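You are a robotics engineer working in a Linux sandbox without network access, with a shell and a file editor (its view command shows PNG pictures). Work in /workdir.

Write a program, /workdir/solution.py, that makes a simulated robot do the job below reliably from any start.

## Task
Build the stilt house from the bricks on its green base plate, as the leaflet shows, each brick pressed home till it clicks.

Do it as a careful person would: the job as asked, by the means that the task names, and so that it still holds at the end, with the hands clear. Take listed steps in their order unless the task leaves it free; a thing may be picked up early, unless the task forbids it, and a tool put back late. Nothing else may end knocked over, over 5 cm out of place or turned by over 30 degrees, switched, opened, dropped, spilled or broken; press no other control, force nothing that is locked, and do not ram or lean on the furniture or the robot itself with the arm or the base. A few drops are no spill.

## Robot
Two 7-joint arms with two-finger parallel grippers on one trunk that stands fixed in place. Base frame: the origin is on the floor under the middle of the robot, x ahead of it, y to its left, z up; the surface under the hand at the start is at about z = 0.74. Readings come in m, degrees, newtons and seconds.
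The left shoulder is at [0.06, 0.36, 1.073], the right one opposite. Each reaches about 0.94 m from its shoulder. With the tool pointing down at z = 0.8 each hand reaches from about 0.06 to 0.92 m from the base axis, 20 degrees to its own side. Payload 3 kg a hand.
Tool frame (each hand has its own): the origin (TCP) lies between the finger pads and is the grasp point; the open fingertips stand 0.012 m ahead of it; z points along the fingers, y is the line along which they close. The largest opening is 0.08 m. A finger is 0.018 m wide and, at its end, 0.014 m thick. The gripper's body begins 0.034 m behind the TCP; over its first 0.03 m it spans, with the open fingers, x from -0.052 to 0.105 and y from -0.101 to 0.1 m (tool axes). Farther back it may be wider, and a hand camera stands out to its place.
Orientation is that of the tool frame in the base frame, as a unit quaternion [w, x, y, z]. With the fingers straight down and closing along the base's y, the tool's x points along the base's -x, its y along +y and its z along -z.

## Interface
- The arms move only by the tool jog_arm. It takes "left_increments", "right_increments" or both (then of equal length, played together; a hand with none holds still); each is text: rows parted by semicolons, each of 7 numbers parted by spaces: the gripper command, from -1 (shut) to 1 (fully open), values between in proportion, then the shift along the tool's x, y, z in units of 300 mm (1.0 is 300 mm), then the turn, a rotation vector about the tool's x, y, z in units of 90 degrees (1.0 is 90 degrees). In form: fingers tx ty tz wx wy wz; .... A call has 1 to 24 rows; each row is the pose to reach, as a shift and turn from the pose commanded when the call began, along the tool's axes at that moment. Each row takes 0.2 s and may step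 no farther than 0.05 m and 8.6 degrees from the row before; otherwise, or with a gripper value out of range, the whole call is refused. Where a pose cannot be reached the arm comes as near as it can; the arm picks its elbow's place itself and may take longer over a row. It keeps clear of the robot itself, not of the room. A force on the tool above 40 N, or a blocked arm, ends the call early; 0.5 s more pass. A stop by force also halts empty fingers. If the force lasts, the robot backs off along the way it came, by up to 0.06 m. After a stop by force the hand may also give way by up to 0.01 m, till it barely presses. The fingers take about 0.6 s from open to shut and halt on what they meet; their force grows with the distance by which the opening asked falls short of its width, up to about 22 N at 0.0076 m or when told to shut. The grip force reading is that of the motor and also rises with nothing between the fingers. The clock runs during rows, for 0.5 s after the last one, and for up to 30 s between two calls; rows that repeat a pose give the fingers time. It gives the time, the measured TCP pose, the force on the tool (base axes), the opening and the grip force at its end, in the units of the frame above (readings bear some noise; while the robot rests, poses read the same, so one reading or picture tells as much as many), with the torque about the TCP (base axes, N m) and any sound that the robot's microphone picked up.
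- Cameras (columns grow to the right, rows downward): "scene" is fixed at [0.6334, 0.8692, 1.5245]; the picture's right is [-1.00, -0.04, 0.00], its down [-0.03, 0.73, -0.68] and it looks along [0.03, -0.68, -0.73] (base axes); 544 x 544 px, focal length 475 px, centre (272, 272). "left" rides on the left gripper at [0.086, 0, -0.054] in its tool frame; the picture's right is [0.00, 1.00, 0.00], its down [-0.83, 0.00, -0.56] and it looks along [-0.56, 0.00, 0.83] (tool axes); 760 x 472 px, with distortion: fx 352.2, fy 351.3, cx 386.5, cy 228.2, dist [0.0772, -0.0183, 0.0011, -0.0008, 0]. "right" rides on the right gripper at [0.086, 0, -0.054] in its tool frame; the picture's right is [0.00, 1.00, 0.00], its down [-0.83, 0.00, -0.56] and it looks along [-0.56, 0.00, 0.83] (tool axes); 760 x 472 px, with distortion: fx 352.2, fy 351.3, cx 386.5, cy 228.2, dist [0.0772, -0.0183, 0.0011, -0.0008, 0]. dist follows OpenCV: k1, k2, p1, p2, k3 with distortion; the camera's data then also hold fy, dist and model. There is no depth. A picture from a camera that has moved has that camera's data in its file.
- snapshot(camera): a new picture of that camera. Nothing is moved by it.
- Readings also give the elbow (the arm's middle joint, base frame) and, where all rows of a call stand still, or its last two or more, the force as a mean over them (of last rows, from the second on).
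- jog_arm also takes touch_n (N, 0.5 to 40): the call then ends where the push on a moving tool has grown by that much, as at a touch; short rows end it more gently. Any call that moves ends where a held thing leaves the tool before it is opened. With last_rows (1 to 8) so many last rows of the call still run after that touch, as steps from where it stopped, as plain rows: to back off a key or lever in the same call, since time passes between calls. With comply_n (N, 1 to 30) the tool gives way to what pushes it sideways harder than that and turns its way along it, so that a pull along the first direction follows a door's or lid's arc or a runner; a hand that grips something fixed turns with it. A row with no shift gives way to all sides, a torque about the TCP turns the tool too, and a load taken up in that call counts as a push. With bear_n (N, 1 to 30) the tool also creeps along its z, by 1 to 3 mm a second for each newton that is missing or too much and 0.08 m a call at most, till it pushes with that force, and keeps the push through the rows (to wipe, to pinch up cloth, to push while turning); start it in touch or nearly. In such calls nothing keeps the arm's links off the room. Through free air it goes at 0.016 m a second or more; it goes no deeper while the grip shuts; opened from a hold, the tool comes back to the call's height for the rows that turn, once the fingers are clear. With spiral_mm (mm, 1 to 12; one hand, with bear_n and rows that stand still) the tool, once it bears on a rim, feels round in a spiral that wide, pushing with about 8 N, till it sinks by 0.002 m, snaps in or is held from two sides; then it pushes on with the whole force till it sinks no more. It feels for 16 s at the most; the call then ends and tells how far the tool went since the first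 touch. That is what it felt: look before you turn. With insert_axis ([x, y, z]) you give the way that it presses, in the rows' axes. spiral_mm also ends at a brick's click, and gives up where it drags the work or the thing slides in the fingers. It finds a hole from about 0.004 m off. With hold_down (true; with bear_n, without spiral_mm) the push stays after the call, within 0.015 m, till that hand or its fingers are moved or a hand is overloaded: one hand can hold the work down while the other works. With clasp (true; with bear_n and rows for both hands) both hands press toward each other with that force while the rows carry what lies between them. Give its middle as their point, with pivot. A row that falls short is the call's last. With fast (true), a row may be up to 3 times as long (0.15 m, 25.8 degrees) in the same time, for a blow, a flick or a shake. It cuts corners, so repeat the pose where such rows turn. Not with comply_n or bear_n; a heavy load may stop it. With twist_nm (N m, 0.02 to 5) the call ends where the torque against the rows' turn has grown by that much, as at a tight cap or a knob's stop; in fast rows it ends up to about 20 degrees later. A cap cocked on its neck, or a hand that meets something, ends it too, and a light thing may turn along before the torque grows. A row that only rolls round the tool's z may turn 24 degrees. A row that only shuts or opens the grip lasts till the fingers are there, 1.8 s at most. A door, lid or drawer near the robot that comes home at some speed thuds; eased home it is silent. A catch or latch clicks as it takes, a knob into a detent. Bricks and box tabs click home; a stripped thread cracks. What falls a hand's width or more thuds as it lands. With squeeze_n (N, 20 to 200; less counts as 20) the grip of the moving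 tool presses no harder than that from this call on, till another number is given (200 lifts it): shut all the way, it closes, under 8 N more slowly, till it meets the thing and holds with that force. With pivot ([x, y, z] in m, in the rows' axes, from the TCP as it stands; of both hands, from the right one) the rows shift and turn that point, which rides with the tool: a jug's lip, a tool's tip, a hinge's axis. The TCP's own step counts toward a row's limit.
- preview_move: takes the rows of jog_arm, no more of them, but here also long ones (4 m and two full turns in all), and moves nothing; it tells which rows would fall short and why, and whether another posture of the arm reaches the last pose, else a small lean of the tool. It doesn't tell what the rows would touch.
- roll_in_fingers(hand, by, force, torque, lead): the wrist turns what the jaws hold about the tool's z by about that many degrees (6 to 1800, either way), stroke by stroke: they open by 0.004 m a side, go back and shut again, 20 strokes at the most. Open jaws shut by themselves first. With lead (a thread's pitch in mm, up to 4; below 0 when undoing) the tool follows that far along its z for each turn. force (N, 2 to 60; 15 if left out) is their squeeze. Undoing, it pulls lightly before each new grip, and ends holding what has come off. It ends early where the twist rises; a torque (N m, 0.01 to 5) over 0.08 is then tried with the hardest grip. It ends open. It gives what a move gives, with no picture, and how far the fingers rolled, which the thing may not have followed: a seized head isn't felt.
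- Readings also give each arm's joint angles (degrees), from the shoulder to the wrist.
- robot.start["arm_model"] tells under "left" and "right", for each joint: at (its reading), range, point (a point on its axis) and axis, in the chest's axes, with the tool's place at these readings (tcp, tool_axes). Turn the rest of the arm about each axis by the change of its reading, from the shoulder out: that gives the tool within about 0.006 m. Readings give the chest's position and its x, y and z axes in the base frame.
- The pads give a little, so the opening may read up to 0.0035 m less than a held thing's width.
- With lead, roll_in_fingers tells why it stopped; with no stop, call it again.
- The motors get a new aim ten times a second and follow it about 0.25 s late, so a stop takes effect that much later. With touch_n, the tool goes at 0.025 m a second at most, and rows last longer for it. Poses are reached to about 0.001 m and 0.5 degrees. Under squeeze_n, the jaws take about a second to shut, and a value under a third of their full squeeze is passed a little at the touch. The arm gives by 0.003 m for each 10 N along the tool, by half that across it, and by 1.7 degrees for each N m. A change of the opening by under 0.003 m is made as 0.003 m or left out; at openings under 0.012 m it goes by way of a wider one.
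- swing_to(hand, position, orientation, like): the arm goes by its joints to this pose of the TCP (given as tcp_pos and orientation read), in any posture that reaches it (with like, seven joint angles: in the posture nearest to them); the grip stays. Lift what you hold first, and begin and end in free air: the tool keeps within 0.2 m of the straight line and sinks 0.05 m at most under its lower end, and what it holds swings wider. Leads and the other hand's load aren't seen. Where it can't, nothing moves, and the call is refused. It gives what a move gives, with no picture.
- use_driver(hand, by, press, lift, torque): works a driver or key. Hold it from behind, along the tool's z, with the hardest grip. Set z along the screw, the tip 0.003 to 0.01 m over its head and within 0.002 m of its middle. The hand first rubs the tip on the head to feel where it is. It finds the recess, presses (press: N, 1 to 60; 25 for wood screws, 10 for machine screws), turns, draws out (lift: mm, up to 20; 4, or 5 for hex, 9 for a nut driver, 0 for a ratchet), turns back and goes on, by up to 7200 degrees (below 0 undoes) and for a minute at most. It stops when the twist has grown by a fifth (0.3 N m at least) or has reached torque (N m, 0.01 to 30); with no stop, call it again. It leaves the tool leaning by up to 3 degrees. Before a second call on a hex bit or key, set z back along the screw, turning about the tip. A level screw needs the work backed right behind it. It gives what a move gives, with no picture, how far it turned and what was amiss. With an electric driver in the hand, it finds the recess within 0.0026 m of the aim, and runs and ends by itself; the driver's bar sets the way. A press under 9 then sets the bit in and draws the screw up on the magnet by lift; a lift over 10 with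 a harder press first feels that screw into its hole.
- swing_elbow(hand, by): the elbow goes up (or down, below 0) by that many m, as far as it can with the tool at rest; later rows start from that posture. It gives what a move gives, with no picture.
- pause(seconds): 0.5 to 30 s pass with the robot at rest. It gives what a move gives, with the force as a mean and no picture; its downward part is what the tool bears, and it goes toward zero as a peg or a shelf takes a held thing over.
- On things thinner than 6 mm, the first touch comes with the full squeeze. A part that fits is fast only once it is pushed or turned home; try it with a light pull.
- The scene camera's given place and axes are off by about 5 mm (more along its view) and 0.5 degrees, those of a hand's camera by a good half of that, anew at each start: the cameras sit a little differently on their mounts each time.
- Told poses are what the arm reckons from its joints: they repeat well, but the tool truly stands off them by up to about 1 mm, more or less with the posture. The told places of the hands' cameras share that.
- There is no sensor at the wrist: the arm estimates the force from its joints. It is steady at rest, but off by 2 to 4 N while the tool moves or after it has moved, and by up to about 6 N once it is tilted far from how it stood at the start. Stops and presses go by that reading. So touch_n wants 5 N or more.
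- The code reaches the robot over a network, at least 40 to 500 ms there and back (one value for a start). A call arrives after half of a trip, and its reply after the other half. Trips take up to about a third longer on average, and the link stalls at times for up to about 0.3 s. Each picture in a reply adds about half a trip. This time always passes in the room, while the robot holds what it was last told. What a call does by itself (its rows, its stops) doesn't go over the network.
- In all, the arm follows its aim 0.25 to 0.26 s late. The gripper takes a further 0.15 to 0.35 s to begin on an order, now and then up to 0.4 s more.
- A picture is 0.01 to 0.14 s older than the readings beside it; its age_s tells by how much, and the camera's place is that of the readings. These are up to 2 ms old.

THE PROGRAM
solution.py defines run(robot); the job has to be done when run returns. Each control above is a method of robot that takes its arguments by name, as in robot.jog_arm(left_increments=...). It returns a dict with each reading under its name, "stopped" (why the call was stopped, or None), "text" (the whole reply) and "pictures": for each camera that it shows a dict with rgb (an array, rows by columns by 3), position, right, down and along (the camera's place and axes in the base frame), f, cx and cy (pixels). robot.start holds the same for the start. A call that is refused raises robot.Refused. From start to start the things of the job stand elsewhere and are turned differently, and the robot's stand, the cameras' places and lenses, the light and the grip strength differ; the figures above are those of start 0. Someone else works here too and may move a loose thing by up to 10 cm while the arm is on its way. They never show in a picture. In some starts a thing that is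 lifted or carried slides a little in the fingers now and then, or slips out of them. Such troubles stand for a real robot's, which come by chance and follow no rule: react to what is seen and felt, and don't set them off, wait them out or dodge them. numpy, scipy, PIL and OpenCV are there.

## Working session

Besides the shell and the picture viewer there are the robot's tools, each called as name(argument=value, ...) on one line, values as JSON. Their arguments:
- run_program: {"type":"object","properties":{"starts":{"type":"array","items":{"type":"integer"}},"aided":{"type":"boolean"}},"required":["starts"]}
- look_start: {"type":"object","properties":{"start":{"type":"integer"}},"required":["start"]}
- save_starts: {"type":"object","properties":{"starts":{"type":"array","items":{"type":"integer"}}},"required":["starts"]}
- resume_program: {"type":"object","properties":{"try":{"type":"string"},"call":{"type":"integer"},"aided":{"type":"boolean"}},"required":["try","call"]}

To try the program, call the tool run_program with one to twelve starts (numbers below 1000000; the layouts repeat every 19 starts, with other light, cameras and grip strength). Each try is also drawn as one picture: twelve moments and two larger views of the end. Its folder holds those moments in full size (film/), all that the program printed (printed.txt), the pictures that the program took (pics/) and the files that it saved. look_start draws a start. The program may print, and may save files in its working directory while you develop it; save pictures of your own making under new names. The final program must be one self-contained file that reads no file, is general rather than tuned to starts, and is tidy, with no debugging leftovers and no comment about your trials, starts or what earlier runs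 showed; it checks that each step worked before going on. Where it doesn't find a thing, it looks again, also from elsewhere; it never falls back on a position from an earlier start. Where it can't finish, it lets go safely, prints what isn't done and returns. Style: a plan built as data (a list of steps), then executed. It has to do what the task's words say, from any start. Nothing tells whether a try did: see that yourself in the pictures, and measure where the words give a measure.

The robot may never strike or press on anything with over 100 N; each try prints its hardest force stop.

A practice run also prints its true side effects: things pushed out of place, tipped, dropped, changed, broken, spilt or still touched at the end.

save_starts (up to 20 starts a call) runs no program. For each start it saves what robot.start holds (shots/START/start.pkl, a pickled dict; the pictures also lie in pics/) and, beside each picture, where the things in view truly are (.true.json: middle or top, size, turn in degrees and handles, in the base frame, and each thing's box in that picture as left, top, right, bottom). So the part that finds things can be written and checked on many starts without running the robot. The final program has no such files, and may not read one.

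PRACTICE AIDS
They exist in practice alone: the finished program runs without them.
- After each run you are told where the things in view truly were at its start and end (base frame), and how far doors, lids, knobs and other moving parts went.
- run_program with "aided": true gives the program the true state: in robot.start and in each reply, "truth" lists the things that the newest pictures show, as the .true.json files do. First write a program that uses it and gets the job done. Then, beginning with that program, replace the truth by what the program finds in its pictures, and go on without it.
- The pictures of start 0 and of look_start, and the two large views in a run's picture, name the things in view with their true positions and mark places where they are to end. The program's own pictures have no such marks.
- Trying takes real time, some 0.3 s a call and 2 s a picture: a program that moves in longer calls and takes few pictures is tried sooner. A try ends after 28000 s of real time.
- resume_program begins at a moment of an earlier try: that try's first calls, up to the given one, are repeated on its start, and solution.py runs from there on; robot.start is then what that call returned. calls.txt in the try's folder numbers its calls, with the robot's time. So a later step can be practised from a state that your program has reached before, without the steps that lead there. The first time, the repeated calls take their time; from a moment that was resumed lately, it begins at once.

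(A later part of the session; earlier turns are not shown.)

```bash
cd /workdir && cat dev/30_vision.py dev/40_find.py
```

```text
# ---------------------------------------------------------------- pictures

Fit = namedtuple("Fit", "pose support")
NEARBY = [shift(*point) for point in lattice((-0.005, 0.005), (-0.005, 0.005), (0, 0), 0.001)]


def best_of(fits):
    return max(fits, key=lambda fit: fit.support)


def sample(image, pixels):
    """Bilinear samples of an image at an array of pixels (rows, columns, 2)."""
    return cv2.remap(image, pixels.astype(np.float32), None, cv2.INTER_LINEAR,
                     borderMode=cv2.BORDER_REPLICATE)


class View:
    """A picture, the pose of its camera, and the solids known to stand in front of it."""

    def __init__(self, picture, correction=np.eye(4), blockers=()):
        self.rgb = np.asarray(picture["rgb"], np.uint8)
        self.smooth = cv2.GaussianBlur(self.rgb.astype(np.float32), (0, 0), 0.8)
        self.told = shift(*picture["position"])
        axes = np.c_[picture["right"], picture["down"], picture["along"]]
        self.told[:3, :3] = Rotation.from_matrix(axes).as_matrix()
        self.pose = self.told @ correction
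        self.focal = np.array([picture["f"], picture.get("fy", picture["f"])])
        self.centre = np.array([picture["cx"], picture["cy"]])
        self.dist = np.array(picture.get("dist", np.zeros(5)), float)
        self.size = np.array(self.rgb.shape[1::-1])
        self.blockers = list(blockers)

    def project(self, points):
        local = (points - self.pose[:3, 3]) @ self.pose[:3, :3]
        x, y = np.moveaxis(local[..., :2] / local[..., 2:].clip(1e-3), -1, 0)
        k1, k2, p1, p2, k3 = self.dist
        r2 = np.minimum(x * x + y * y, 2.5)
        gain = 1 + r2 * (k1 + r2 * (k2 + r2 * k3)) + np.clip(2 * (p1 * y + p2 * x), -0.1, 0.1)
        return np.stack([x * gain + p2 * r2, y * gain + p1 * r2], -1) * self.focal + self.centre

    def rays(self, pixels):
        flat = (np.reshape(pixels, (-1, 1, 2)) - self.centre) / self.focal
        flat = cv2.undistortPoints(flat, np.eye(3), self.dist)[:, 0]
        return np.c_[flat, np.ones(len(flat))] @ self.pose[:3, :3].T

    def on_plane(self, pixels, z):
        rays, eye = self.rays(pixels), self.pose[:3, 3]
        return eye + rays * ((z - eye[2]) / rays[:, 2:].clip(None, -1e-3))

    def inside(self, pixels, margin=3):
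        return ((pixels > margin) & (pixels < self.size - 1 - margin)).all(-1)

    def sees(self, points, solids=()):
        """Which points are in the picture and behind none of the placed solids."""
        seen = self.inside(self.project(points))
        for solid, pose in self.blockers + list(solids):
            if seen.any():
                back = inverse(pose)
                seen[seen] = ~solid.hides(apply(back, self.pose[:3, 3]), apply(back, points[seen]))
        return seen

    def edges(self, parts, pose, others=()):
        """The visible edge points of an assembly, in its own frame."""
        found = []
        for part, place in parts:
            points, tangents, rim = part.edges(apply(inverse(pose @ place), self.pose[:3, 3]))
            found.append((apply(place, points), tangents @ place[:3, :3].T, rim))
        points, tangents, rim = (np.concatenate(column) for column in zip(*found))
        solids = [(part, pose @ place) for part, place in parts] + list(others)
        seen = self.sees(apply(pose, points), solids)
        return points[seen], tangents[seen], rim[seen]

    def trace(self, edges, pose):
        """Pixels of the edge points, with unit vectors along and across (out of a hole)."""
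        pixels = self.project(apply(pose, edges[0]))
        along = self.project(apply(pose, edges[0] + 1e-4 * edges[1])) - pixels
        along /= np.linalg.norm(along, axis=1, keepdims=True) + 1e-12
        return pixels, along, np.c_[-along[:, 1], along[:, 0]]

    def contrast(self, inner, outer, rim):
        """Edge strength from 0 to 1; at a rim it counts only if the hole is the darker side."""
        step = (outer - inner) / np.sqrt((outer + inner).mean(-1, keepdims=True) / 2 + 20)
        size = np.where(rim, step.sum(-1).clip(0) / np.sqrt(2), np.linalg.norm(step, axis=-1))
        return size / (size + 1.0)

    def search(self, parts, pose, offsets, others=()):
        """The best of the given offsets (poses in the assembly's frame) by edge strength."""
        edges = self.edges(parts, pose, others)
        edges = [column[::len(column) // 700 * 4 + 1] for column in edges]
        if len(edges[0]) < 10:
            return pose
        across = self.trace(edges, pose)[2] * np.clip(0.3 / np.linalg.norm((pose - self.pose)[:3, 3]), 1, 2)
        poses = pose @ np.asarray(offsets)
        pixels = self.project(edges[0] @ poses[:, :3, :3].transpose(0, 2, 1) + poses[:, None, :3, 3])
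        strength = self.contrast(sample(self.smooth, pixels - across),
                                 sample(self.smooth, pixels + across), edges[2])
        return poses[(strength * self.inside(pixels)).sum(1).argmax()]

    def match(self, edges, pose, reach):
        """For each edge point, the best picture edge across it: pixel, normal, offset, strength."""
        pixels, along, across = self.trace(edges, pose)
        steps = np.arange(-2 * reach - 3, 2 * reach + 4) / 2
        line = pixels[:, None] + steps[:, None] * across[:, None]
        profile = sum(sample(self.smooth, line + k * along[:, None]) for k in (-1, 0, 1)) / 3
        strength = self.contrast(profile[:, :-4], profile[:, 4:], edges[2][:, None])
        before, middle, after = strength[:, :-2], strength[:, 1:-1], strength[:, 2:]
        steps = steps[3:-3]
        peaks = middle * (middle >= before) * (middle > after)
        best = np.arange(len(pixels)), (peaks * np.exp(-0.5 * (steps / reach) ** 2)).argmax(1)
        bend = np.minimum((before - 2 * middle + after)[best], -1e-9)
        offset = steps[best[1]] + np.clip(0.25 * (before - after)[best] / bend, -0.5, 0.5)
        return pixels, across, offset, peaks[best]

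    def fit(self, parts, pose, spread, others=(), start=None, reaches=(5, 4, 3, 2, 2, 2)):
        """Fits an assembly's pose to the edges.  `spread` is how far it may be from `pose`,
        in metres and degrees about its own axes."""
        spread = np.asarray(spread, float)
        change = np.zeros(6) if start is None else to_vector(inverse(pose) @ start)
        edges = self.edges(parts, pose @ from_vector(change), others)
        if len(edges[0]) < 20:
            return Fit(pose, 0.0)
        nudges = np.diag([1e-5] * 3 + [1e-2] * 3)
        for reach in reaches:
            pixels, across, offset, strength = self.match(edges, pose @ from_vector(change), reach)
            moved = [self.project(apply(pose @ from_vector(change + n), edges[0])) for n in nudges]
            slope = ((np.array(moved) - pixels) * across).sum(2).T / nudges.sum(0)
            weight = 2 * strength ** 2 / (1 + (offset / (0.15 * reach ** 2)) ** 2)
            normal = slope.T @ (slope * weight[:, None]) + np.diag(spread ** -2)
            change += np.linalg.solve(normal, slope.T @ (weight * offset) - change / spread ** 2)
        pose = pose @ from_vector(change)
        _, _, offset, strength = self.match(edges, pose, 3)
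        return Fit(pose, np.mean((np.abs(offset) < 1.2) & (strength > 0.3)))

    def fit_near(self, parts, pose, spread, others=(), valid=lambda pose: True):
        """Like fit, for a pose that may be a few millimetres off."""
        fits = [self.fit(parts, pose, spread, others)]
        if fits[0].support < 0.9:
            fits.append(self.fit(parts, pose, spread, others, self.search(parts, pose, NEARBY, others)))
        return best_of([fit for fit in fits if valid(fit.pose)] + [Fit(pose, 0.0)])


# ---------------------------------------------------------------- finding things by colour

CELL = 0.002
MAP_ORIGIN = np.array([0.2, -0.9])
MAP_SHAPE = (900, 500)
COLOURS = {"red": (-25, 9, 0.25), "brown": (-30, 36, 0.1), "orange": (10, 31, 0.5),
           "yellow": (28, 62, 0.45), "green": (95, 170, 0.35)}     # hues, least saturation
ON_THE_GROUND = [0.01, 0.01, 0.001, 0.2, 0.2, 10]
ANYHOW = [0.01, 0.01, 0.01, 10, 10, 10]
Sighting = namedtuple("Sighting", "merit part pose")


def cells(points):
    """Column and row of points in a map of the table."""
    return np.round((points[..., :2] - MAP_ORIGIN) / CELL).astype(np.int32)


def map_points(z):
    rows, columns = np.indices(MAP_SHAPE)
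    return np.dstack([columns, rows, 0 * rows]) * CELL + np.r_[MAP_ORIGIN, z]


def fill(image, corners, value, margin=0):
    outline = cv2.convexHull(np.round(corners).astype(np.int32))
    cv2.polylines(image, [outline], True, value, max(1, 2 * margin))
    return cv2.fillConvexPoly(image, outline, value)


def disc(radius):
    return cv2.getStructuringElement(cv2.MORPH_ELLIPSE, (2 * radius + 1, 2 * radius + 1))


def upright(part, z):
    step = 3 if part is PLATE else 6 if part.form == "block" else 12
    return [level(0, 0, z, yaw) for yaw in range(0, part.symmetry, step)]


@functools.lru_cache(None)
def tumbled(part):
    """All the ways that a part may lie on a floor at z = 0."""
    leans = [turn(y=lean) @ turn(z=side) for lean in range(0, 181, 15)
             for side in range(0, part.symmetry if lean % 180 else 1, 30)]
    return [resting(part, turn(z=yaw) @ lean) for lean in leans
            for yaw in range(0, 360, 8 if part.form == "block" else 15)]


def rim_agrees(view, pose, others):
    """Whether the green ends at the rim of a plate at this pose.  Its studs alone also fit
    their neighbours and their shadows."""
    along = np.arange(-4, 5) * PITCH
    for side in PLATE.likenesses(pose):
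        z = 0 if apply(inverse(side), view.pose[:3, 3])[0] > PLATE.half[0] else PLATE_HEIGHT
        for out, green in ((-0.004, True), (0.0045, False)):
            points = apply(side, box([PLATE.half[0] + out], along, [z]))
            seen = view.sees(points, others)
            r, g, b = sample(view.smooth, view.project(points)[None])[0].T
            wrong = seen & ((g > 1.12 * np.maximum(r, b)) != green)
            if wrong.sum() > max(2, 0.7 * seen.sum()):
                return False
    return True


class Finder:
    """Lays a picture flat on the ground and matches outlines to its patches of colour."""

    def __init__(self, view, ground, known=(), region=True):
        self.view, self.ground, self.known = view, ground, list(known)
        rgb = cv2.GaussianBlur(view.smooth, (0, 0), 0.8)
        hue, self.saturation, value = cv2.split(cv2.cvtColor(rgb, cv2.COLOR_RGB2HSV))
        self.hue = wrap(hue)
        self.value = value / np.percentile(value[self.saturation < 0.4], 70)
        self.chroma = self.saturation * self.value
        self.blueness = (rgb[..., 2] - rgb[..., 0]) / (rgb[..., 2] + rgb[..., 0] + 1)
        self.pixels = np.float32(view.project(map_points(ground)))
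        self.shown = view.inside(self.pixels) & region & ~self.shadow(view.blockers)
        self.bare = self.shown & ~self.shadow(self.known)

    def flatten(self, mask):
        return sample(np.uint8(mask), self.pixels) > 0

    def silhouette(self, solids, margin=0):
        mask = np.zeros(self.hue.shape, np.uint8)
        for solid, pose in solids:
            fill(mask, self.view.project(apply(pose, solid.extremes)).clip(-1e4, 1e4), 1, margin)
        return mask > 0

    def shadow(self, solids):
        return self.flatten(self.silhouette(solids, margin=3))

    def masks(self, colour):
        if colour == "white":
            return [(self.blueness < limit) & (self.saturation < 0.35)
                    for limit in np.linspace(-0.07, 0.07, 5)]
        low, high, saturation = COLOURS[colour]
        mask = (self.hue > low) & (self.hue < high) & (self.saturation > saturation)
        if colour == "brown":
            mask = cv2.dilate(np.uint8(mask & (self.value < 0.65) & (self.chroma < 0.4)), disc(1))
        return [mask]

    def colour_fits(self, part, pose):
        """Tells apart the colours whose masks overlap."""
        if part is PLATE:
            return rim_agrees(self.view, pose, self.known)
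        inside = self.silhouette([(part, pose)])
        if not inside.any():
            return False
        if part.colour in ("brown", "orange"):
            return (np.percentile(self.chroma[inside], 85) > 0.43) == (part.colour == "orange")
        return part.colour != "yellow" or np.percentile(self.hue[inside], 40) > 29

    def patches(self, part):
        """The patches of a part's colour that may be one: each with a map of where the colour
        is (1), is not (0) or may be hidden (0.5)."""
        alike = self.shadow([solid for solid in self.known if solid[0].colour == part.colour])
        unsure = ~self.bare | self.flatten((self.saturation > 0.4) & (part is PLATE))
        for mask in self.masks(part.colour):
            flat = np.uint8(self.flatten(mask) & self.shown & ~alike)
            flat = cv2.morphologyEx(flat, cv2.MORPH_CLOSE, disc(1))
            _, labels, stats, _ = cv2.connectedComponentsWithStats(
                cv2.morphologyEx(flat, cv2.MORPH_OPEN, disc(3)))
            sizes = stats[1:, cv2.CC_STAT_AREA] * CELL ** 2 / (4 * part.half.prod())
            for label in np.flatnonzero((sizes > 0.25) & (sizes < 8)) + 1:
                patch = cv2.findNonZero(np.uint8(labels == label)).reshape(-1, 2)
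                yield patch, np.maximum(flat, np.float32(0.5) * unsure)

    def outlines(self, part, patch, evidence, stances):
        """Each stance, set where its outline matches the patch best, with its score; best first."""
        eye = self.view.pose[:3, 3]
        margin = int(1.5 * part.half[0] / CELL) + 8
        corner = (patch.min(0) - margin).clip(0)
        (left, top), (right, bottom) = corner, patch.max(0) + margin
        evidence = evidence[top:bottom, left:right]
        ray = np.r_[patch.mean(0) * CELL + MAP_ORIGIN, self.ground] - eye
        matches = []
        for stance in stances:
            middle = apply(stance, part.middle)
            scale = (middle[2] - eye[2]) / ray[2]
            pose = shift(*(eye + scale * ray - middle)) @ stance
            rays = apply(pose, part.extremes) - eye
            outline = cells(eye + rays * ray[2] / rays[:, 2:].clip(None, -0.01))
            first, size = outline.min(0) - 3, np.ptp(outline, axis=0)[::-1] + 7
            if (size <= evidence.shape).all():
                inner = fill(np.zeros(size, np.float32), outline - first, 1)
                ring = cv2.dilate(inner, disc(3)) - inner
                pattern = inner / inner.sum() - ring / ring.sum() / 2
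                _, score, _, best = cv2.minMaxLoc(cv2.matchTemplate(evidence, pattern, cv2.TM_CCORR))
                matches.append((score, shift(*(corner + best - first) * CELL * scale) @ pose))
        return sorted(matches, key=lambda match: -match[0])

    def find(self, part, stances, spread, tries=10, support=0.7):
        """Yields sightings of a part in one of the stances, confirmed by its edges."""
        valid = functools.partial(self.colour_fits, part)
        for patch, evidence in self.patches(part):
            matches = self.outlines(part, patch, evidence, stances)[:tries]
            fits = [(self.view.fit_near(part.alone, pose, spread, self.known, valid), score)
                    for score, pose in matches if score > max(0.5, matches[0][0] - 0.1)]
            if fits:
                fit, score = max(fits, key=lambda entry: entry[0].support)
                if fit.support > support:
                    yield Sighting(fit.support + score, part, fit.pose)

    def find_fallen(self, part, terrain):
        """Yields sightings of a part that lies anyhow, on the ground or on top of something."""
        for patch, evidence in self.patches(part):
            ray = np.linspace(self.view.pose[:3, 3], np.r_[patch.mean(0) * CELL + MAP_ORIGIN, self.ground], 80)
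            floors = terrain.heights[terrain.under(ray)]
            floors = {round(self.ground, 2): self.ground} | {round(float(z), 2): z for z in floors[ray[:, 2] < floors + 0.012][:1]}
            stances = [shift(z=floor) @ stance for floor in floors.values() for stance in tumbled(part)]
            matches = self.outlines(part, patch, evidence, stances)[:150]
            fits = [self.view.fit(part.alone, pose, ANYHOW, self.known, reaches=(7, 6, 5, 4, 3, 3))
                    for score, pose in matches if score > 0.5]
            fits = [self.view.fit(part.alone, fit.pose, ANYHOW, self.known)
                    for fit in sorted(fits, key=lambda fit: -fit.support)[:30]]
            fits = [fit for fit in fits if fit.support > 0.7 and self.colour_fits(part, fit.pose)]
            if fits:
                fit = best_of(fits)
                yield Sighting(fit.support, part, fit.pose)
```

```bash
cd /workdir && cat dev/45_scene.py dev/50_arm.py
```

```text
# ---------------------------------------------------------------- what is known of the table

TABLE_HEIGHT = 0.74


def overlap(part, pose, solids):
    return any(max(other.holds(apply(inverse(place) @ pose, part.bulk)).mean(),
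                   part.holds(apply(inverse(pose) @ place, other.bulk)).mean()) > 0.25
               for other, place in solids)


def clarity(view, part, pose, others):
    """Over 0 where the view shows a brick well enough to find it, 1 where it must show."""
    ray = view.pose[:3, 3] - apply(pose, part.middle)
    distance = np.linalg.norm(ray)
    seen = view.sees(apply(pose, part.bulk), others).mean()
    return min((ray[2] / distance - 0.5) / 0.1, (0.44 - distance) / 0.08, (seen - 0.8) / 0.15, 1)


class Scene:
    """The house, the loose bricks, and the stretch of ground that the kit was laid out on."""

    def __init__(self):
        self.house, self.loose, self.ground = None, [], TABLE_HEIGHT
        self.frame = self.corners = self.region = None
        self.surroundings = np.zeros(MAP_SHAPE, np.float32)

    def start_from(self, plate):
        """Takes the pose of the bare plate as the measure of all else."""
        self.ground = plate[2, 3]
        self.frame = levelled(plate, self.ground)
        self.house = Thing(PLATE, self.frame)
        self.set_area([[-0.45, -0.2], [0.45, 0.1]])

    def set_area(self, corners):
        """Takes a rectangle round the plate as free ground.  Other things stand beyond it:
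        low ones at its ends, the leaning leaflet behind it."""
        self.corners = np.array(corners)
        local = apply(inverse(self.frame), map_points(self.ground))[..., :2]
        beyond = np.maximum(self.corners[0] - local, local - self.corners[1])
        ends = (1.7 * (beyond[..., 0] - 0.052)).clip(0, 0.08)
        behind = (1.7 * (local[..., 1] - self.corners[1, 1] - 0.052)).clip(0)
        self.surroundings = np.float32(np.maximum(ends, behind))
        self.region = (beyond < 0.14).all(-1)

    def set_area_round_kit(self):
        points = np.concatenate([apply(inverse(self.frame) @ brick.pose, brick.part.corners)
                                 for brick in self.loose] + [PLATE.corners])[:, :2]
        self.set_area([points.min(0) - 0.008, points.max(0) + 0.008])

    def places(self):
        """Points all over the free ground."""
        inner = self.corners + np.array([[1], [-1]]) * PITCH
        return apply(self.frame, lattice(*inner.T, (0, 0), 0.014))

    def overhang(self, part, pose):
        local = apply(inverse(self.frame) @ pose, part.corners)[:, :2]
        return max((self.corners[0] - local).max(), (local - self.corners[1]).max(), 0)

    def stands_flat(self, pose):
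        return lean_of(pose) < 4 and abs(pose[2, 3] - self.ground) < 0.004

    def find_plate(self, view):
        """The pose of the bare plate, from nothing but this picture."""
        stances = [stance for z in TABLE_HEIGHT + np.arange(-0.015, 0.04, 0.012)
                   for stance in upright(PLATE, z)]
        found = Finder(view, TABLE_HEIGHT).find(PLATE, stances, [0.01] * 3 + [1, 1, 5], support=0.5)
        for sighting in found:
            pose = view.fit(PLATE.alone, sighting.pose, ANYHOW, reaches=(3, 2, 2, 2)).pose
            return PLATE.nearest_likeness(pose, self.house.pose if self.house else turn(z=-90))
        return None

    def fit_house(self, view, near, others):
        def valid(pose):
            return rim_agrees(view, pose, others + [(part, pose @ seat) for part, seat in parts[1:]])

        parts = self.house.parts
        return view.fit_near(parts, levelled(near, self.ground), ON_THE_GROUND, others, valid)

    def follow_house(self, view, held=()):
        """Brings the house's pose up to date; False if the picture doesn't show it."""
        others = solids_of(self.loose) + list(held)
        fit = self.fit_house(view, self.house.pose, others)
        if fit.support < 0.6:
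            finder = Finder(view, self.ground, others, self.region)
            for patch, evidence in finder.patches(PLATE):
                for _, pose in finder.outlines(PLATE, patch, evidence, upright(PLATE, self.ground))[:3]:
                    for near in PLATE.likenesses(PLATE.nearest_likeness(pose, self.house.pose)):
                        other = self.fit_house(view, near, others)
                        if other.support > fit.support + 0.02:
                            fit = other
        if fit.support >= 0.6:
            self.house.pose = fit.pose
        return fit.support >= 0.6

    def track(self, view, brick, others):
        flat = self.stands_flat(brick.pose)
        near = levelled(brick.pose, self.ground) if flat else brick.pose
        fit = view.fit_near(brick.parts, near, ON_THE_GROUND if flat else ANYHOW, others)
        trust = 0.5 if self.surplus(brick.part) > 0 else 1.0
        return [Sighting(fit.support + trust, brick.part, fit.pose)] if fit.support > 0.68 else []

    def update(self, view, fallen=False):
        """Brings all that the picture shows up to date; returns the loose bricks that it shows."""
        if view.sees(apply(self.house.pose, PLATE.bulk)).mean() > 0.8:
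            self.follow_house(view)
        clear = {brick: clarity(view, brick.part, brick.pose, self.all_but(brick))
                 for brick in self.loose}
        unclear = self.house.solids + solids_of(brick for brick in clear if clear[brick] <= 0)
        finder = Finder(view, self.ground, unclear, self.region)
        sightings = [sighting for brick in clear if clear[brick] > 0
                     for sighting in self.track(view, brick, self.all_but(brick))]
        sightings += [sighting for part in BRICKS
                      for sighting in finder.find(part, upright(part, self.ground), ON_THE_GROUND)
                      if clarity(view, part, sighting.pose, unclear) > 0]
        seen = []
        for _, part, pose in sorted(sightings, key=lambda sighting: -sighting.merit):
            if not overlap(part, pose, self.house.solids + solids_of(seen)):
                seen.append(self.identify(part, pose))
        self.loose = seen + [brick for brick in clear if clear[brick] < 1
                             and not overlap(brick.part, brick.pose, solids_of(seen))]
        for part in dict.fromkeys(self.missing() if fallen else []):
            self.add_fallen(view, part)
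        return seen

    def add_fallen(self, view, part):
        known = self.all_but(None)
        sightings = Finder(view, self.ground, known, self.region).find_fallen(part, Terrain(self, 0))
        for _, _, pose in sorted(sightings, key=lambda sighting: -sighting.merit):
            if clarity(view, part, pose, []) > 0 and not overlap(part, pose, known):
                return self.loose.append(Thing(part, pose))

    def identify(self, part, pose):
        for brick in self.loose:
            if brick.part is part and gap(brick.pose, pose) < 0.006:
                brick.pose = part.nearest_likeness(pose, brick.pose)
                return brick
        return Thing(part, pose)

    def all_but(self, thing):
        return solids_of(other for other in [self.house] + self.loose if other is not thing)

    def surplus(self, part):
        """How many more of a kind are known than the plan takes."""
        return (sum(known is part for known, _ in self.all_but(None))
                - sum(step.part is part for step in PLAN))

    def missing(self):
        return [part for part in BRICKS for _ in range(-self.surplus(part))]


class Terrain:
    """Maps of how high things stand: the fixed ones, and all with the brick that is on top."""

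    def __init__(self, scene, margin, without=None):
        self.bricks = [brick for brick in scene.loose if brick is not without]
        self.ground = min(scene.ground, without.foot) if without else scene.ground
        self.fixed = scene.surroundings + np.float32(self.ground)
        margin = int(np.ceil(margin / CELL))
        if scene.house not in (without, None):
            for part, pose in scene.house.solids:
                points = apply(pose, part.extremes)
                fill(self.fixed, cells(points), points[:, 2].max(), margin)
        self.heights, self.owners = self.fixed.copy(), np.zeros(MAP_SHAPE, np.uint8)
        shapes = [apply(brick.pose, brick.part.extremes) for brick in self.bricks]
        for index, points in sorted(enumerate(shapes), key=lambda entry: entry[1][:, 2].max()):
            fill(self.heights, cells(points), points[:, 2].max(), margin)
            fill(self.owners, cells(points), index, margin)

    @staticmethod
    def under(points):
        columns, rows = cells(points).clip(0, np.subtract(MAP_SHAPE, 1)[::-1]).T
        return rows, columns

    def headroom(self, points):
        return (points[:, 2] - self.heights[self.under(points)]).min()

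    def roomiest(self, places):
        """Some places that lie far from all that stands on the ground, and from each other."""
        room = cv2.distanceTransform(np.uint8(self.heights < self.ground + 0.002), cv2.DIST_L2, 5)
        chosen = []
        for place in places[np.argsort(-room[self.under(places)])]:
            if len(chosen) < 24 and all(np.linalg.norm(place - other) > 0.04 for other in chosen):
                chosen.append(place)
        return chosen

    def in_the_way(self, points, clearance=0.001):
        """The loose bricks that the points run into; None if they run into something fixed."""
        at, low = self.under(points), points[:, 2] - clearance
        if (low < self.fixed[at]).any():
            return None
        return [self.bricks[index] for index in np.unique(self.owners[at][low < self.heights[at]])]


# ---------------------------------------------------------------- the arms

DOWN = turn(y=180)
FULL_OPENING = 0.08
FINGERTIP = 0.012
ARM_LENGTH = 0.7194         # shoulder to wrist, stretched
HAND_LENGTH = 0.207         # wrist to TCP, along the tool
WRIST_OFFSET = 0.088        # wrist to TCP, across the tool
WRIST_RANGE = 164
SLACK = 0.012               # of the arm's length is kept in reserve


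def tilt_of(tool):
    """The rotation vector by which a tool leans from straight down."""
    axis = np.cross([0, 0, -1], tool[:3, 2])
    return axis / (np.linalg.norm(axis) + 1e-12) * lean_of(tool @ DOWN)


def finger_solids(opening):
    """The fingers as they stand in the hand camera's way, in the tool's frame."""
    solids = []
    for side in (1, -1):
        def out(*ys):
            return side * (opening / 2 + np.array(ys))
        solids.append(Solid(box((-0.0102, 0.0102), out(-0.0005, 0.017), (-0.011, 0.013))))
        solids.append(Solid(np.r_[box((-0.011, 0.011), out(0.008, 0.018), [-0.003]),
                                  box((-0.014, 0.014), out(0.015, 0.038), [-0.04])]))
    return solids


@functools.lru_cache(None)
def hand_points(opening):
    """Points on the fingers, the gripper's body and the camera, in the tool's frame."""
    finger = np.concatenate([lattice((-0.009, 0.009), (0, 0.015), (-0.004, FINGERTIP), 0.008),
                             lattice((-0.01, 0.01), (0.008, 0.022), (-0.014, -0.014), 0.008),
                             lattice((-0.011, 0.011), (0.012, 0.028), (-0.024, -0.024), 0.008)])
    finger[:, 1] += opening / 2
    return np.concatenate([finger, finger * [1, -1, 1],
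                           lattice((-0.052, 0.034), (-0.102, 0.102), (-0.034, -0.034), 0.015),
                           lattice((-0.052, 0.05), (-0.102, 0.102), (-0.13, -0.065), 0.035),
                           lattice((0.05, 0.107), (-0.013, 0.013), (-0.065, -0.047), 0.02)])


def hand_eye(sightings, guess):
    """From pairs (told camera pose, pose of one level thing as seen from it): the camera's
    offset from its told pose, the thing's pose, and the largest disagreement left."""
    def errors(x):
        back = inverse(guess @ from_vector(x[6:]))
        return np.array([to_vector(back @ told @ from_vector(x[:6]) @ seen) for told, seen in sightings])

    guess = levelled(guess, guess[2, 3])
    noise, mount = np.repeat([0.0003, 0.1], 3), np.repeat([0.003, 0.4], 3)
    x = least_squares(lambda x: np.r_[(errors(x) / noise).ravel(), x[:6] / mount, x[9:11] / 0.15],
                      np.zeros(12), x_scale=np.tile(mount, 2)).x
    return from_vector(x[:6]), guess @ from_vector(x[6:]), np.abs(errors(x)[:, :3]).max()


class Arm:
    def __init__(self, robot, side):
        self.robot, self.side = robot, side
        self.outward = 1 if side == "left" else -1
        joints = robot.start["arm_model"][side]
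        self.shoulder = np.add(robot.start["chest position"], joints["point"][0])
        self.correction = np.eye(4)
        self.asked_opening = FULL_OPENING
        self.load = None        # the held brick, with its pose in the tool's frame
        self.clicked = False    # a brick was heard to click home, and not to pop off again
        self.read(robot.start)

    def read(self, reply):
        w, x, y, z = reply[self.side + "_orientation"]
        self.pose = shift(*reply[self.side + "_tcp_pos"])
        self.pose[:3, :3] = Rotation.from_quat([x, y, z, w]).as_matrix()
        self.opening = reply[self.side + "_opening"]
        self.force = np.array(reply[self.side + "_force"])
        self.reply = reply
        for sound in re.findall(r"\b(click|pop)\b", reply["text"].partition("heard:")[2]):
            self.clicked = sound == "click"

    def view(self, picture):
        fingers = [(solid, self.pose) for solid in finger_solids(self.opening)]
        return View(picture, self.correction, fingers)

    def look(self):
        self.read(self.robot.pause(seconds=0.5))
        return self.view(self.robot.snapshot(camera=self.side)["pictures"][self.side])

    def shape(self):
        """Points of the hand and what it holds, in the tool's frame."""
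        points = hand_points(self.asked_opening)
        return np.r_[points, apply(self.load.pose, self.load.part.bulk)] if self.load else points

    def azimuth(self, pose):
        return bearing(pose[:3, 3] - self.shoulder)

    def wrist(self, pose):
        """The hand's turn against the arm, in degrees from the middle of the wrist's range."""
        return wrap(bearing((self.shoulder - pose[:3, 3]) @ pose[:3, :3]) + 45 * self.outward)

    def slack(self, pose):
        """By how much the arm could stretch farther."""
        x, y, z = (self.shoulder - pose[:3, 3]) @ pose[:3, :3]
        return ARM_LENGTH - np.hypot(np.hypot(x, y) - WRIST_OFFSET, z + HAND_LENGTH)

    def reaches(self, pose, reserve=1.0):
        return (self.slack(pose) > reserve * SLACK and pose[2, 2] < -0.6
                and abs(self.wrist(pose)) < WRIST_RANGE - reserve * 10)

    def drawn_in(self, pose, slack):
        """The pose, drawn toward the shoulder till the arm has this much slack."""
        for _ in range(100):
            if self.slack(pose) < slack:
                pose = shift(*-0.004 * heading(self.azimuth(pose))) @ pose
        return pose

    def between(self, start, end, step):
        """Poses from start to end, turning the way round that the wrist allows."""
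        first, last = tilt_of(start), tilt_of(end)
        plumb = turn(*-first) @ start
        swing = (self.wrist(end) + self.azimuth(end)) - (self.wrist(start) + self.azimuth(start))
        swing += wrap(yaw_of(turn(*-last) @ end) - yaw_of(plumb) - swing)
        way = end[:3, 3] - start[:3, 3]
        count = int(max(np.linalg.norm(way) / step, (abs(swing) + np.linalg.norm(last - first)) / 8)) + 1
        poses = []
        for part in np.arange(1, count + 1) / count:
            poses.append(turn(*first + (last - first) * part) @ turn(z=swing * part) @ plumb)
            poses[-1][:3, 3] = start[:3, 3] + way * part
        return poses

    def order(self, control, **arguments):
        """One call of the robot; False if the robot ended it early."""
        try:
            self.read(control(**arguments))
        except self.robot.Refused as refusal:
            raise Setback(f"the {self.side} arm refused to move: {refusal}") from refusal
        if self.load and self.opening < 0.012:
            part, self.load = self.load.part, None
            raise Setback(f"the {part.name} slipped out of the fingers")
        return not self.reply["stopped"]

    def jog(self, poses, **options):
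        grip = 2 * self.asked_opening / FULL_OPENING - 1
        units = np.repeat([0.3, 90], 3)
        rows = [np.r_[grip, to_vector(inverse(self.pose) @ pose) / units] for pose in poses]
        text = "; ".join(" ".join(f"{value:.6f}" for value in row) for row in rows)
        return self.order(self.robot.jog_arm, **{self.side + "_increments": text}, **options)

    def unwind(self):
        """Brings the elbow back on top if it has worked its way round to the side."""
        angles = self.reply[self.side + "_joint angles"]
        if abs(angles[2]) > 60:
            x, y, z, w = Rotation.from_matrix(self.pose[:3, :3]).as_quat().tolist()
            self.order(self.robot.swing_to, hand=self.side, position=self.pose[:3, 3].tolist(),
                       orientation=[w, x, y, z], like=self.robot.start[self.side + "_joint angles"])

    def move(self, *waypoints, step=0.04, **options):
        """Goes through the waypoints; False if the robot stopped on the way."""
        poses = []
        for start, end in zip((self.pose,) + waypoints, waypoints):
            poses += self.between(start, end, step)
        calls = np.array_split(poses, (len(poses) + 23) // 24)
        return all(self.jog(call, **options) for call in calls)

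    def go(self, *waypoints, **options):
        """Like move, but it has to get there."""
        if not self.move(*waypoints, **options):
            raise Setback(f"the {self.side} arm was stopped: {self.reply['stopped']}")
        if np.abs(self.miss(waypoints[-1])).max() > 0.004:
            raise Setback(f"the {self.side} arm fell short")

    def miss(self, goal):
        """How far the ends of a long brick in the fingers would be from their goal."""
        ends = box((-0.04, 0.04), [0], [0.019])
        return apply(self.pose, ends) - apply(goal, ends)

    def settle(self, goal, tolerance):
        """Creeps sideways up to a pose that the joints' friction keeps it from."""
        for _ in range(5):
            if np.linalg.norm(self.miss(goal)[:, :2], axis=1).max() > tolerance:
                goal = shift(z=self.pose[2, 3] - goal[2, 3]) @ goal
                self.jog([self.pose @ from_vector(0.6 * to_vector(inverse(self.pose) @ goal))] * 2)

    def grip(self, opening):
        self.asked_opening = min(opening, FULL_OPENING)
        self.jog([self.pose] * 3)
```

```bash
cd /workdir && cat dev/60_plan.py
```

```text
# ---------------------------------------------------------------- choosing the next move

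GRIP_HEIGHT = 0.019         # of the TCP over the underside of a held brick
TILTS = (0, 15, 30, 40, -15, -27)

# An arm takes a thing, with the tool at `hold` in the thing's frame, to the pose `goal`.
Move = namedtuple("Move", "cost swept blockers action arm thing hold goal", defaults=[None] * 5)


def cheapest(moves):
    return min(filter(None, moves), key=lambda move: (len(move.blockers), move.cost), default=None)


def followed_by(move, sequel):
    """The move, burdened with the cost of its sequel and with what is in the sequel's way."""
    return move and sequel and move._replace(
        cost=move.cost + sequel.cost, swept=move.swept + sequel.swept,
        blockers=move.blockers + [brick for brick in sequel.blockers if brick not in move.blockers])


def opening_for(part, hold):
    return round(np.ptp(part.extremes @ hold[:3, 1]) + 0.0145, 3)


def fits_hand(part, hold):
    return apply(inverse(hold), part.extremes)[:, 2].min() > -0.031 and opening_for(part, hold) < 0.075


@functools.lru_cache(None)
def grips(part, tilts=(0,)):
    """Poses of the tool on top of a brick, across its width; a tilt raises the camera."""
    holds = [level(0, 0, GRIP_HEIGHT - 0.00003 * abs(tilt), yaw) @ turn(y=tilt) @ DOWN
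             for tilt in tilts for yaw in range(0, 360, 30 if part.form == "round" else 180)]
    return [hold for hold in holds if fits_hand(part, hold)]


def rough_grips(brick):
    """Poses of the tool on a brick that lies anyhow, closing level with the ground."""
    part, axes = brick.part, brick.pose[:3, :3].T
    if part.form == "round":
        axes = [axes[2], heading(bearing(axes[2]) + 90)]
    yaws = [bearing(axis) + side for axis in axes if np.hypot(*axis[:2]) > 0.7 for side in (90, -90)]
    for yaw, tilt, along in box(yaws, TILTS, (0, -0.03, 0.03) if part.form == "block" else [0]):
        x, y, z = apply(brick.pose @ shift(along), part.middle)
        tool = level(x, y, max(z + 0.004, brick.foot + 0.018), yaw) @ turn(y=tilt) @ DOWN
        across = apply(inverse(tool) @ brick.pose, part.extremes)[:, 1]
        hold = inverse(brick.pose) @ tool @ shift(y=(across.min() + across.max()) / 2)
        if fits_hand(part, hold):
            yield hold


def work_left(part, pose):
    """About how many more turns a brick needs to stand upright, if it is let go like this."""
    def off(axis):
        return np.degrees(np.arccos(np.clip(pose[2, :3] @ axis, -1, 1)))

    lean, on_end = off((0, 0, 1)), off((1, 0, 0))
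    halfway = {"round": abs(lean - 90), "slope": min(on_end, off((0, 1, 0)), off((0, -1, 0))),
               "block": 4 * min(on_end, 180 - on_end)}[part.form]
    return lean / 100 if lean < 45 else 1 + halfway / 100 if halfway < 22 else 2


class Planner:
    """Finds the move that brings a step of the plan nearer, from what is known right now.

    Moves that only prepare another take a function `then`: it gives that other move for a
    pose of the thing, or None if the pose won't do.
    """

    def __init__(self, scene, arms, step=None, failures=()):
        self.scene, self.arms, self.step, self.failures = scene, arms, step, failures
        self.terrain = functools.lru_cache(6)(lambda without, margin=0.004: Terrain(scene, margin, without))
        self.spots = functools.lru_cache(4)(self.find_spots)

    def next_move(self):
        """The simplest move that has nothing in its way, or else one that makes way for one."""
        queue = [(self.choices(), [])]
        for moves, waiting in itertools.islice(queue, 25):
            blocked = []
            for move in filter(None, moves):
                if not move.blockers:
                    return move
                blocked.append(waiting + [move])
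            for chain in sorted(blocked, key=lambda chain: len(chain[-1].blockers)):
                keep_out = [points for move in chain for points in move.swept]
                queue += [(self.clearings(brick, keep_out), chain) for brick in chain[-1].blockers
                          if all(move.thing is not brick for move in chain)]
        return None

    def choices(self):
        """The best move of each sort, the simplest sort first."""
        house = self.scene.house
        for brick in self.scene.loose:
            if np.abs(apply(inverse(house.pose), brick.middle)[:2]).max() < PLATE.half[0] + PITCH:
                yield from self.clearings(brick, [apply(house.pose, PLATE.bulk)])
        for arms in (2, 1):
            if self.arms_in_reach(house.pose, SLACK) < arms and (arms == 1 or self.step.storey < 3):
                yield self.drag(house, functools.partial(self.build_at, arms))
        bricks = [brick for brick in self.scene.loose if brick.part is self.step.part]
        standing = [brick for brick in bricks if lean_of(brick.pose) < 40]
        yield cheapest(self.attach(brick, brick.pose) for brick in standing)
        for sort, then in ((self.relay, self.attach), (self.drag, self.attach), (self.drag, self.take)):
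            yield cheapest(sort(brick, functools.partial(self.with_leeway, then, brick)) for brick in standing)
        for brick in bricks:
            if not self.scene.stands_flat(brick.pose):
                yield self.turn_over(brick)
                yield self.drag(brick, functools.partial(self.lie_nearer, brick))

    def clearings(self, brick, keep_out):
        """Moves that take a brick away from the given clouds of points."""
        points = np.concatenate(keep_out)
        tree = cKDTree(points[points[:, 2] < brick.middle[2] + 0.025, :2])

        def rest(margin, pose):
            if tree.query(apply(pose, brick.part.bulk)[:, :2])[0].min() < margin:
                return None
            return Move(3 * max(0, 0.18 - gap(pose, self.scene.house.pose)), [], [])

        yield self.relay(brick, functools.partial(rest, 0.016))
        if not self.scene.stands_flat(brick.pose):
            yield self.turn_over(brick)
        yield self.drag(brick, functools.partial(rest, 0.022))

    # ---- what may follow a move

    def with_leeway(self, sort, brick, pose):
        """A move from a pose that the brick will come to only roughly."""
        move = sort(brick, pose)
        points = move and apply(pose @ move.hold, hand_points(opening_for(brick.part, move.hold)))
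        blockers = move and self.terrain(brick, 0.009).in_the_way(points)
        return None if blockers is None else followed_by(move, Move(0, [], blockers))

    def arms_in_reach(self, pose, slack):
        """How many arms reach all seats that are left, with the plate at this pose."""
        return sum(all(arm.slack(pose @ step.seat @ shift(z=GRIP_HEIGHT) @ DOWN) > slack
                       for step in PLAN[PLAN.index(self.step):]) for arm in self.arms)

    def build_at(self, arms, pose):
        return Move(0, [], []) if self.arms_in_reach(pose, 1.8 * SLACK) >= arms else None

    def attach(self, brick, pose):
        """Takes the brick from the given pose straight to its seat."""
        seats = brick.part.likenesses(self.scene.house.pose @ self.step.seat)
        return cheapest(self.weigh("attach", arm, brick, hold, pose, seat)
                        for arm in self.arms for hold in grips(brick.part)
                        if arm.reaches(pose @ hold, 1 if pose is brick.pose else 2) for seat in seats)

    def take(self, brick, pose):
        """Lifts the brick from the given pose, if it can't be lifted from where it is."""
        there, here = (cheapest(self.weigh("relay", arm, brick, hold, start, start) for arm in self.arms
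                                for hold in grips(brick.part) if arm.reaches(start @ hold, reserve))
                       for start, reserve in ((pose, 2), (brick.pose, 1)))
        return None if here and not here.blockers else there

    def lie_nearer(self, brick, pose):
        """Lets the brick lie more within reach, or farther from the house."""
        there, here = (min(gap(start, self.scene.house.pose) - 0.12,
                           max(arm.slack(shift(*start[:3, 3]) @ DOWN) for arm in self.arms))
                       for start in (pose, brick.pose))
        return Move(0, [], []) if there > here + 0.04 else None

    # ---- the moves

    def weigh(self, action, arm, thing, hold, start, goal):
        """The move with its cost and the bricks in its way; None if it can't be made."""
        tools = start @ hold, goal @ hold
        if not all(arm.reaches(tool) for tool in tools):
            return None
        if action == "drag":
            points = apply(start, np.r_[apply(hold, hand_points(0)), thing.part.bulk])
            way = np.linspace(0, (goal - start)[:3, 3], int(gap(start, goal) / 0.015) + 3)[1:]
            swept = np.concatenate(points + way[:, None])
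        else:
            points = hand_points(opening_for(thing.part, hold))
            swept = np.concatenate([apply(tool, points) for tool in tools])
        blockers = self.terrain(thing).in_the_way(swept)
        if blockers is None:
            return None
        failures = sum(move.action == action and move.arm is arm and np.allclose(move.hold, hold, atol=0.1)
                       for move in self.failures)
        cost = (gap(start, goal) + 0.3 * gap(arm.pose, start) + 0.2 * failures
                + 0.0005 * abs(arm.wrist(tools[0]) - arm.wrist(tools[1]))
                + sum(0.002 * lean_of(tool @ DOWN) + 4 * max(0, 0.03 - arm.slack(tool)) for tool in tools)
                + 0.002 * abs(wrap(bearing(hold[:2, 1]), 90)) + np.linalg.norm(hold[:2, 3]))
        return Move(cost, [swept], blockers, action, arm, thing, hold, goal)

    def find_spots(self, brick):
        """Places to stand a brick on: the free ones first, and those on its way to the house."""
        terrain, scene, spots = self.terrain(brick, 0.012), self.scene, []
        for (x, y, z), yaw in itertools.product(scene.places(), range(0, brick.part.symmetry, 45)):
            pose = level(x, y, z, yaw_of(scene.frame) + yaw)
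            points = apply(pose, brick.part.bulk)
            blockers = terrain.in_the_way(points)
            if blockers is not None and len(blockers) < 2 and not scene.overhang(brick.part, pose):
                detour = gap(pose, brick.pose) + gap(pose, scene.house.pose)
                spots.append(Move(0.1 * detour, [points], blockers, goal=pose))
        return sorted(spots, key=lambda spot: (len(spot.blockers), spot.cost))

    def carries(self, brick, takes, then, start=None):
        """Yields moves of a brick to spots that will do, till there are enough to choose from."""
        enough = 40
        for spot in self.spots(brick):
            sequel = followed_by(then(spot.goal), spot)
            move = sequel and followed_by(cheapest(
                self.weigh("relay", arm, brick, hold, like if start is None else start, like)
                for arm, hold in takes for like in brick.part.likenesses(spot.goal)), sequel)
            if move:
                yield move
                enough -= 0.1 if move.blockers else 1
                if enough < 0:
                    return

    def put_down(self, arm):
        """Stands what an arm holds on a free spot nearby."""
        brick, hold = Thing(arm.load.part, arm.pose @ arm.load.pose), inverse(arm.load.pose)
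        return cheapest(self.carries(brick, [(arm, hold)], lambda pose: Move(gap(pose, brick.pose), [], [])))

    def relay(self, brick, then):
        """Stands the brick on another spot."""
        takes = filter(None, (self.weigh("relay", arm, brick, hold, brick.pose, brick.pose)
                              for hold in grips(brick.part, TILTS) for arm in self.arms))
        takes = sorted(takes, key=lambda move: (len(move.blockers), lean_of(move.hold @ DOWN)))[:24]
        takes = [(move.arm, move.hold) for move in takes]
        return cheapest(self.carries(brick, takes, then, brick.pose)) if takes else None

    def turn_over(self, brick):
        """Lays a fallen brick on open ground, turned so that it comes to rest nearer upright."""
        part, places, moves = brick.part, self.terrain(brick).roomiest(self.scene.places()), []
        takes = filter(None, (self.weigh("turn", arm, brick, hold, brick.pose, brick.pose)
                              for hold in rough_grips(brick) for arm in self.arms))
        ways = [(take, turn(y=tilt) @ DOWN @ inverse(take.hold)) for take in takes for tilt in range(-45, 51, 5)]
        for take, stance in sorted(ways, key=lambda way: work_left(part, way[1]) + 0.5 * len(way[0].blockers)):
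            stance = resting(part, stance)
            if apply(stance @ take.hold, hand_points(FULL_OPENING))[:, 2].min() > 0.002 and len(moves) < 12:
                goals = (level(*place, yaw) @ stance for place in places for yaw in range(0, 360, 45))
                move = cheapest(self.weigh("turn", take.arm, brick, take.hold, brick.pose, goal)
                                for goal in goals if self.has_room(brick, goal))
                moves += [move._replace(cost=move.cost + 3 * work_left(part, stance))] if move else []
        useful = [move for move in moves if int(work_left(part, move.goal)) < max(1, int(work_left(part, brick.pose)))]
        return cheapest(useful or moves)

    def has_room(self, brick, pose):
        points = apply(pose, brick.part.bulk) * [1, 1, 0] + [0, 0, self.scene.ground + 0.001]
        return self.terrain(brick).headroom(points) > 0 and not self.scene.overhang(brick.part, pose)

    def touches(self, thing, arm):
        """Poses of the shut, leaning fingers with their edge on top of a thing."""
        tops = [summit(*thing.solids[-1])]
        if thing.part is PLATE:
            tops += [apply(side, [4 * PITCH, 0, PLATE.studs[0, 2]]) for side in PLATE.likenesses(thing.pose)]
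        azimuth = arm.azimuth(thing.pose)
        yaw = azimuth + wrap(yaw_of(thing.pose) - azimuth, 90)
        tools = [level(*top, yaw + askew) @ turn(y=-pitch) @ DOWN
                 @ shift(-0.009, 0, -FINGERTIP) @ turn(z=flip) for top in tops
                 for askew in (0, -30, 30, -60, 60) for pitch in (15, 25, 35, 45) for flip in (0, 180)]
        return [inverse(thing.pose) @ tool for tool in tools if arm.reaches(tool)]

    def drag(self, thing, then):
        """Slides a thing over the ground with a fingertip."""
        allowed, sequels = self.scene.overhang(thing.part, thing.pose), []
        for direction in range(0, 360, 5 if thing.part is PLATE else 15):
            slides = [Move(3 * distance, [], [], goal=shift(*distance * heading(direction)) @ thing.pose)
                      for distance in np.arange(0.015, 0.2, 0.0075)]
            sequels.append(cheapest(followed_by(slide, then(slide.goal)) for slide in slides
                                    if self.scene.overhang(thing.part, slide.goal) <= allowed))
        return cheapest(followed_by(self.weigh("drag", arm, thing, hold, thing.pose, sequel.goal), sequel)
                        for arm in self.arms for hold in self.touches(thing, arm)
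                        for sequel in sequels if sequel)
```

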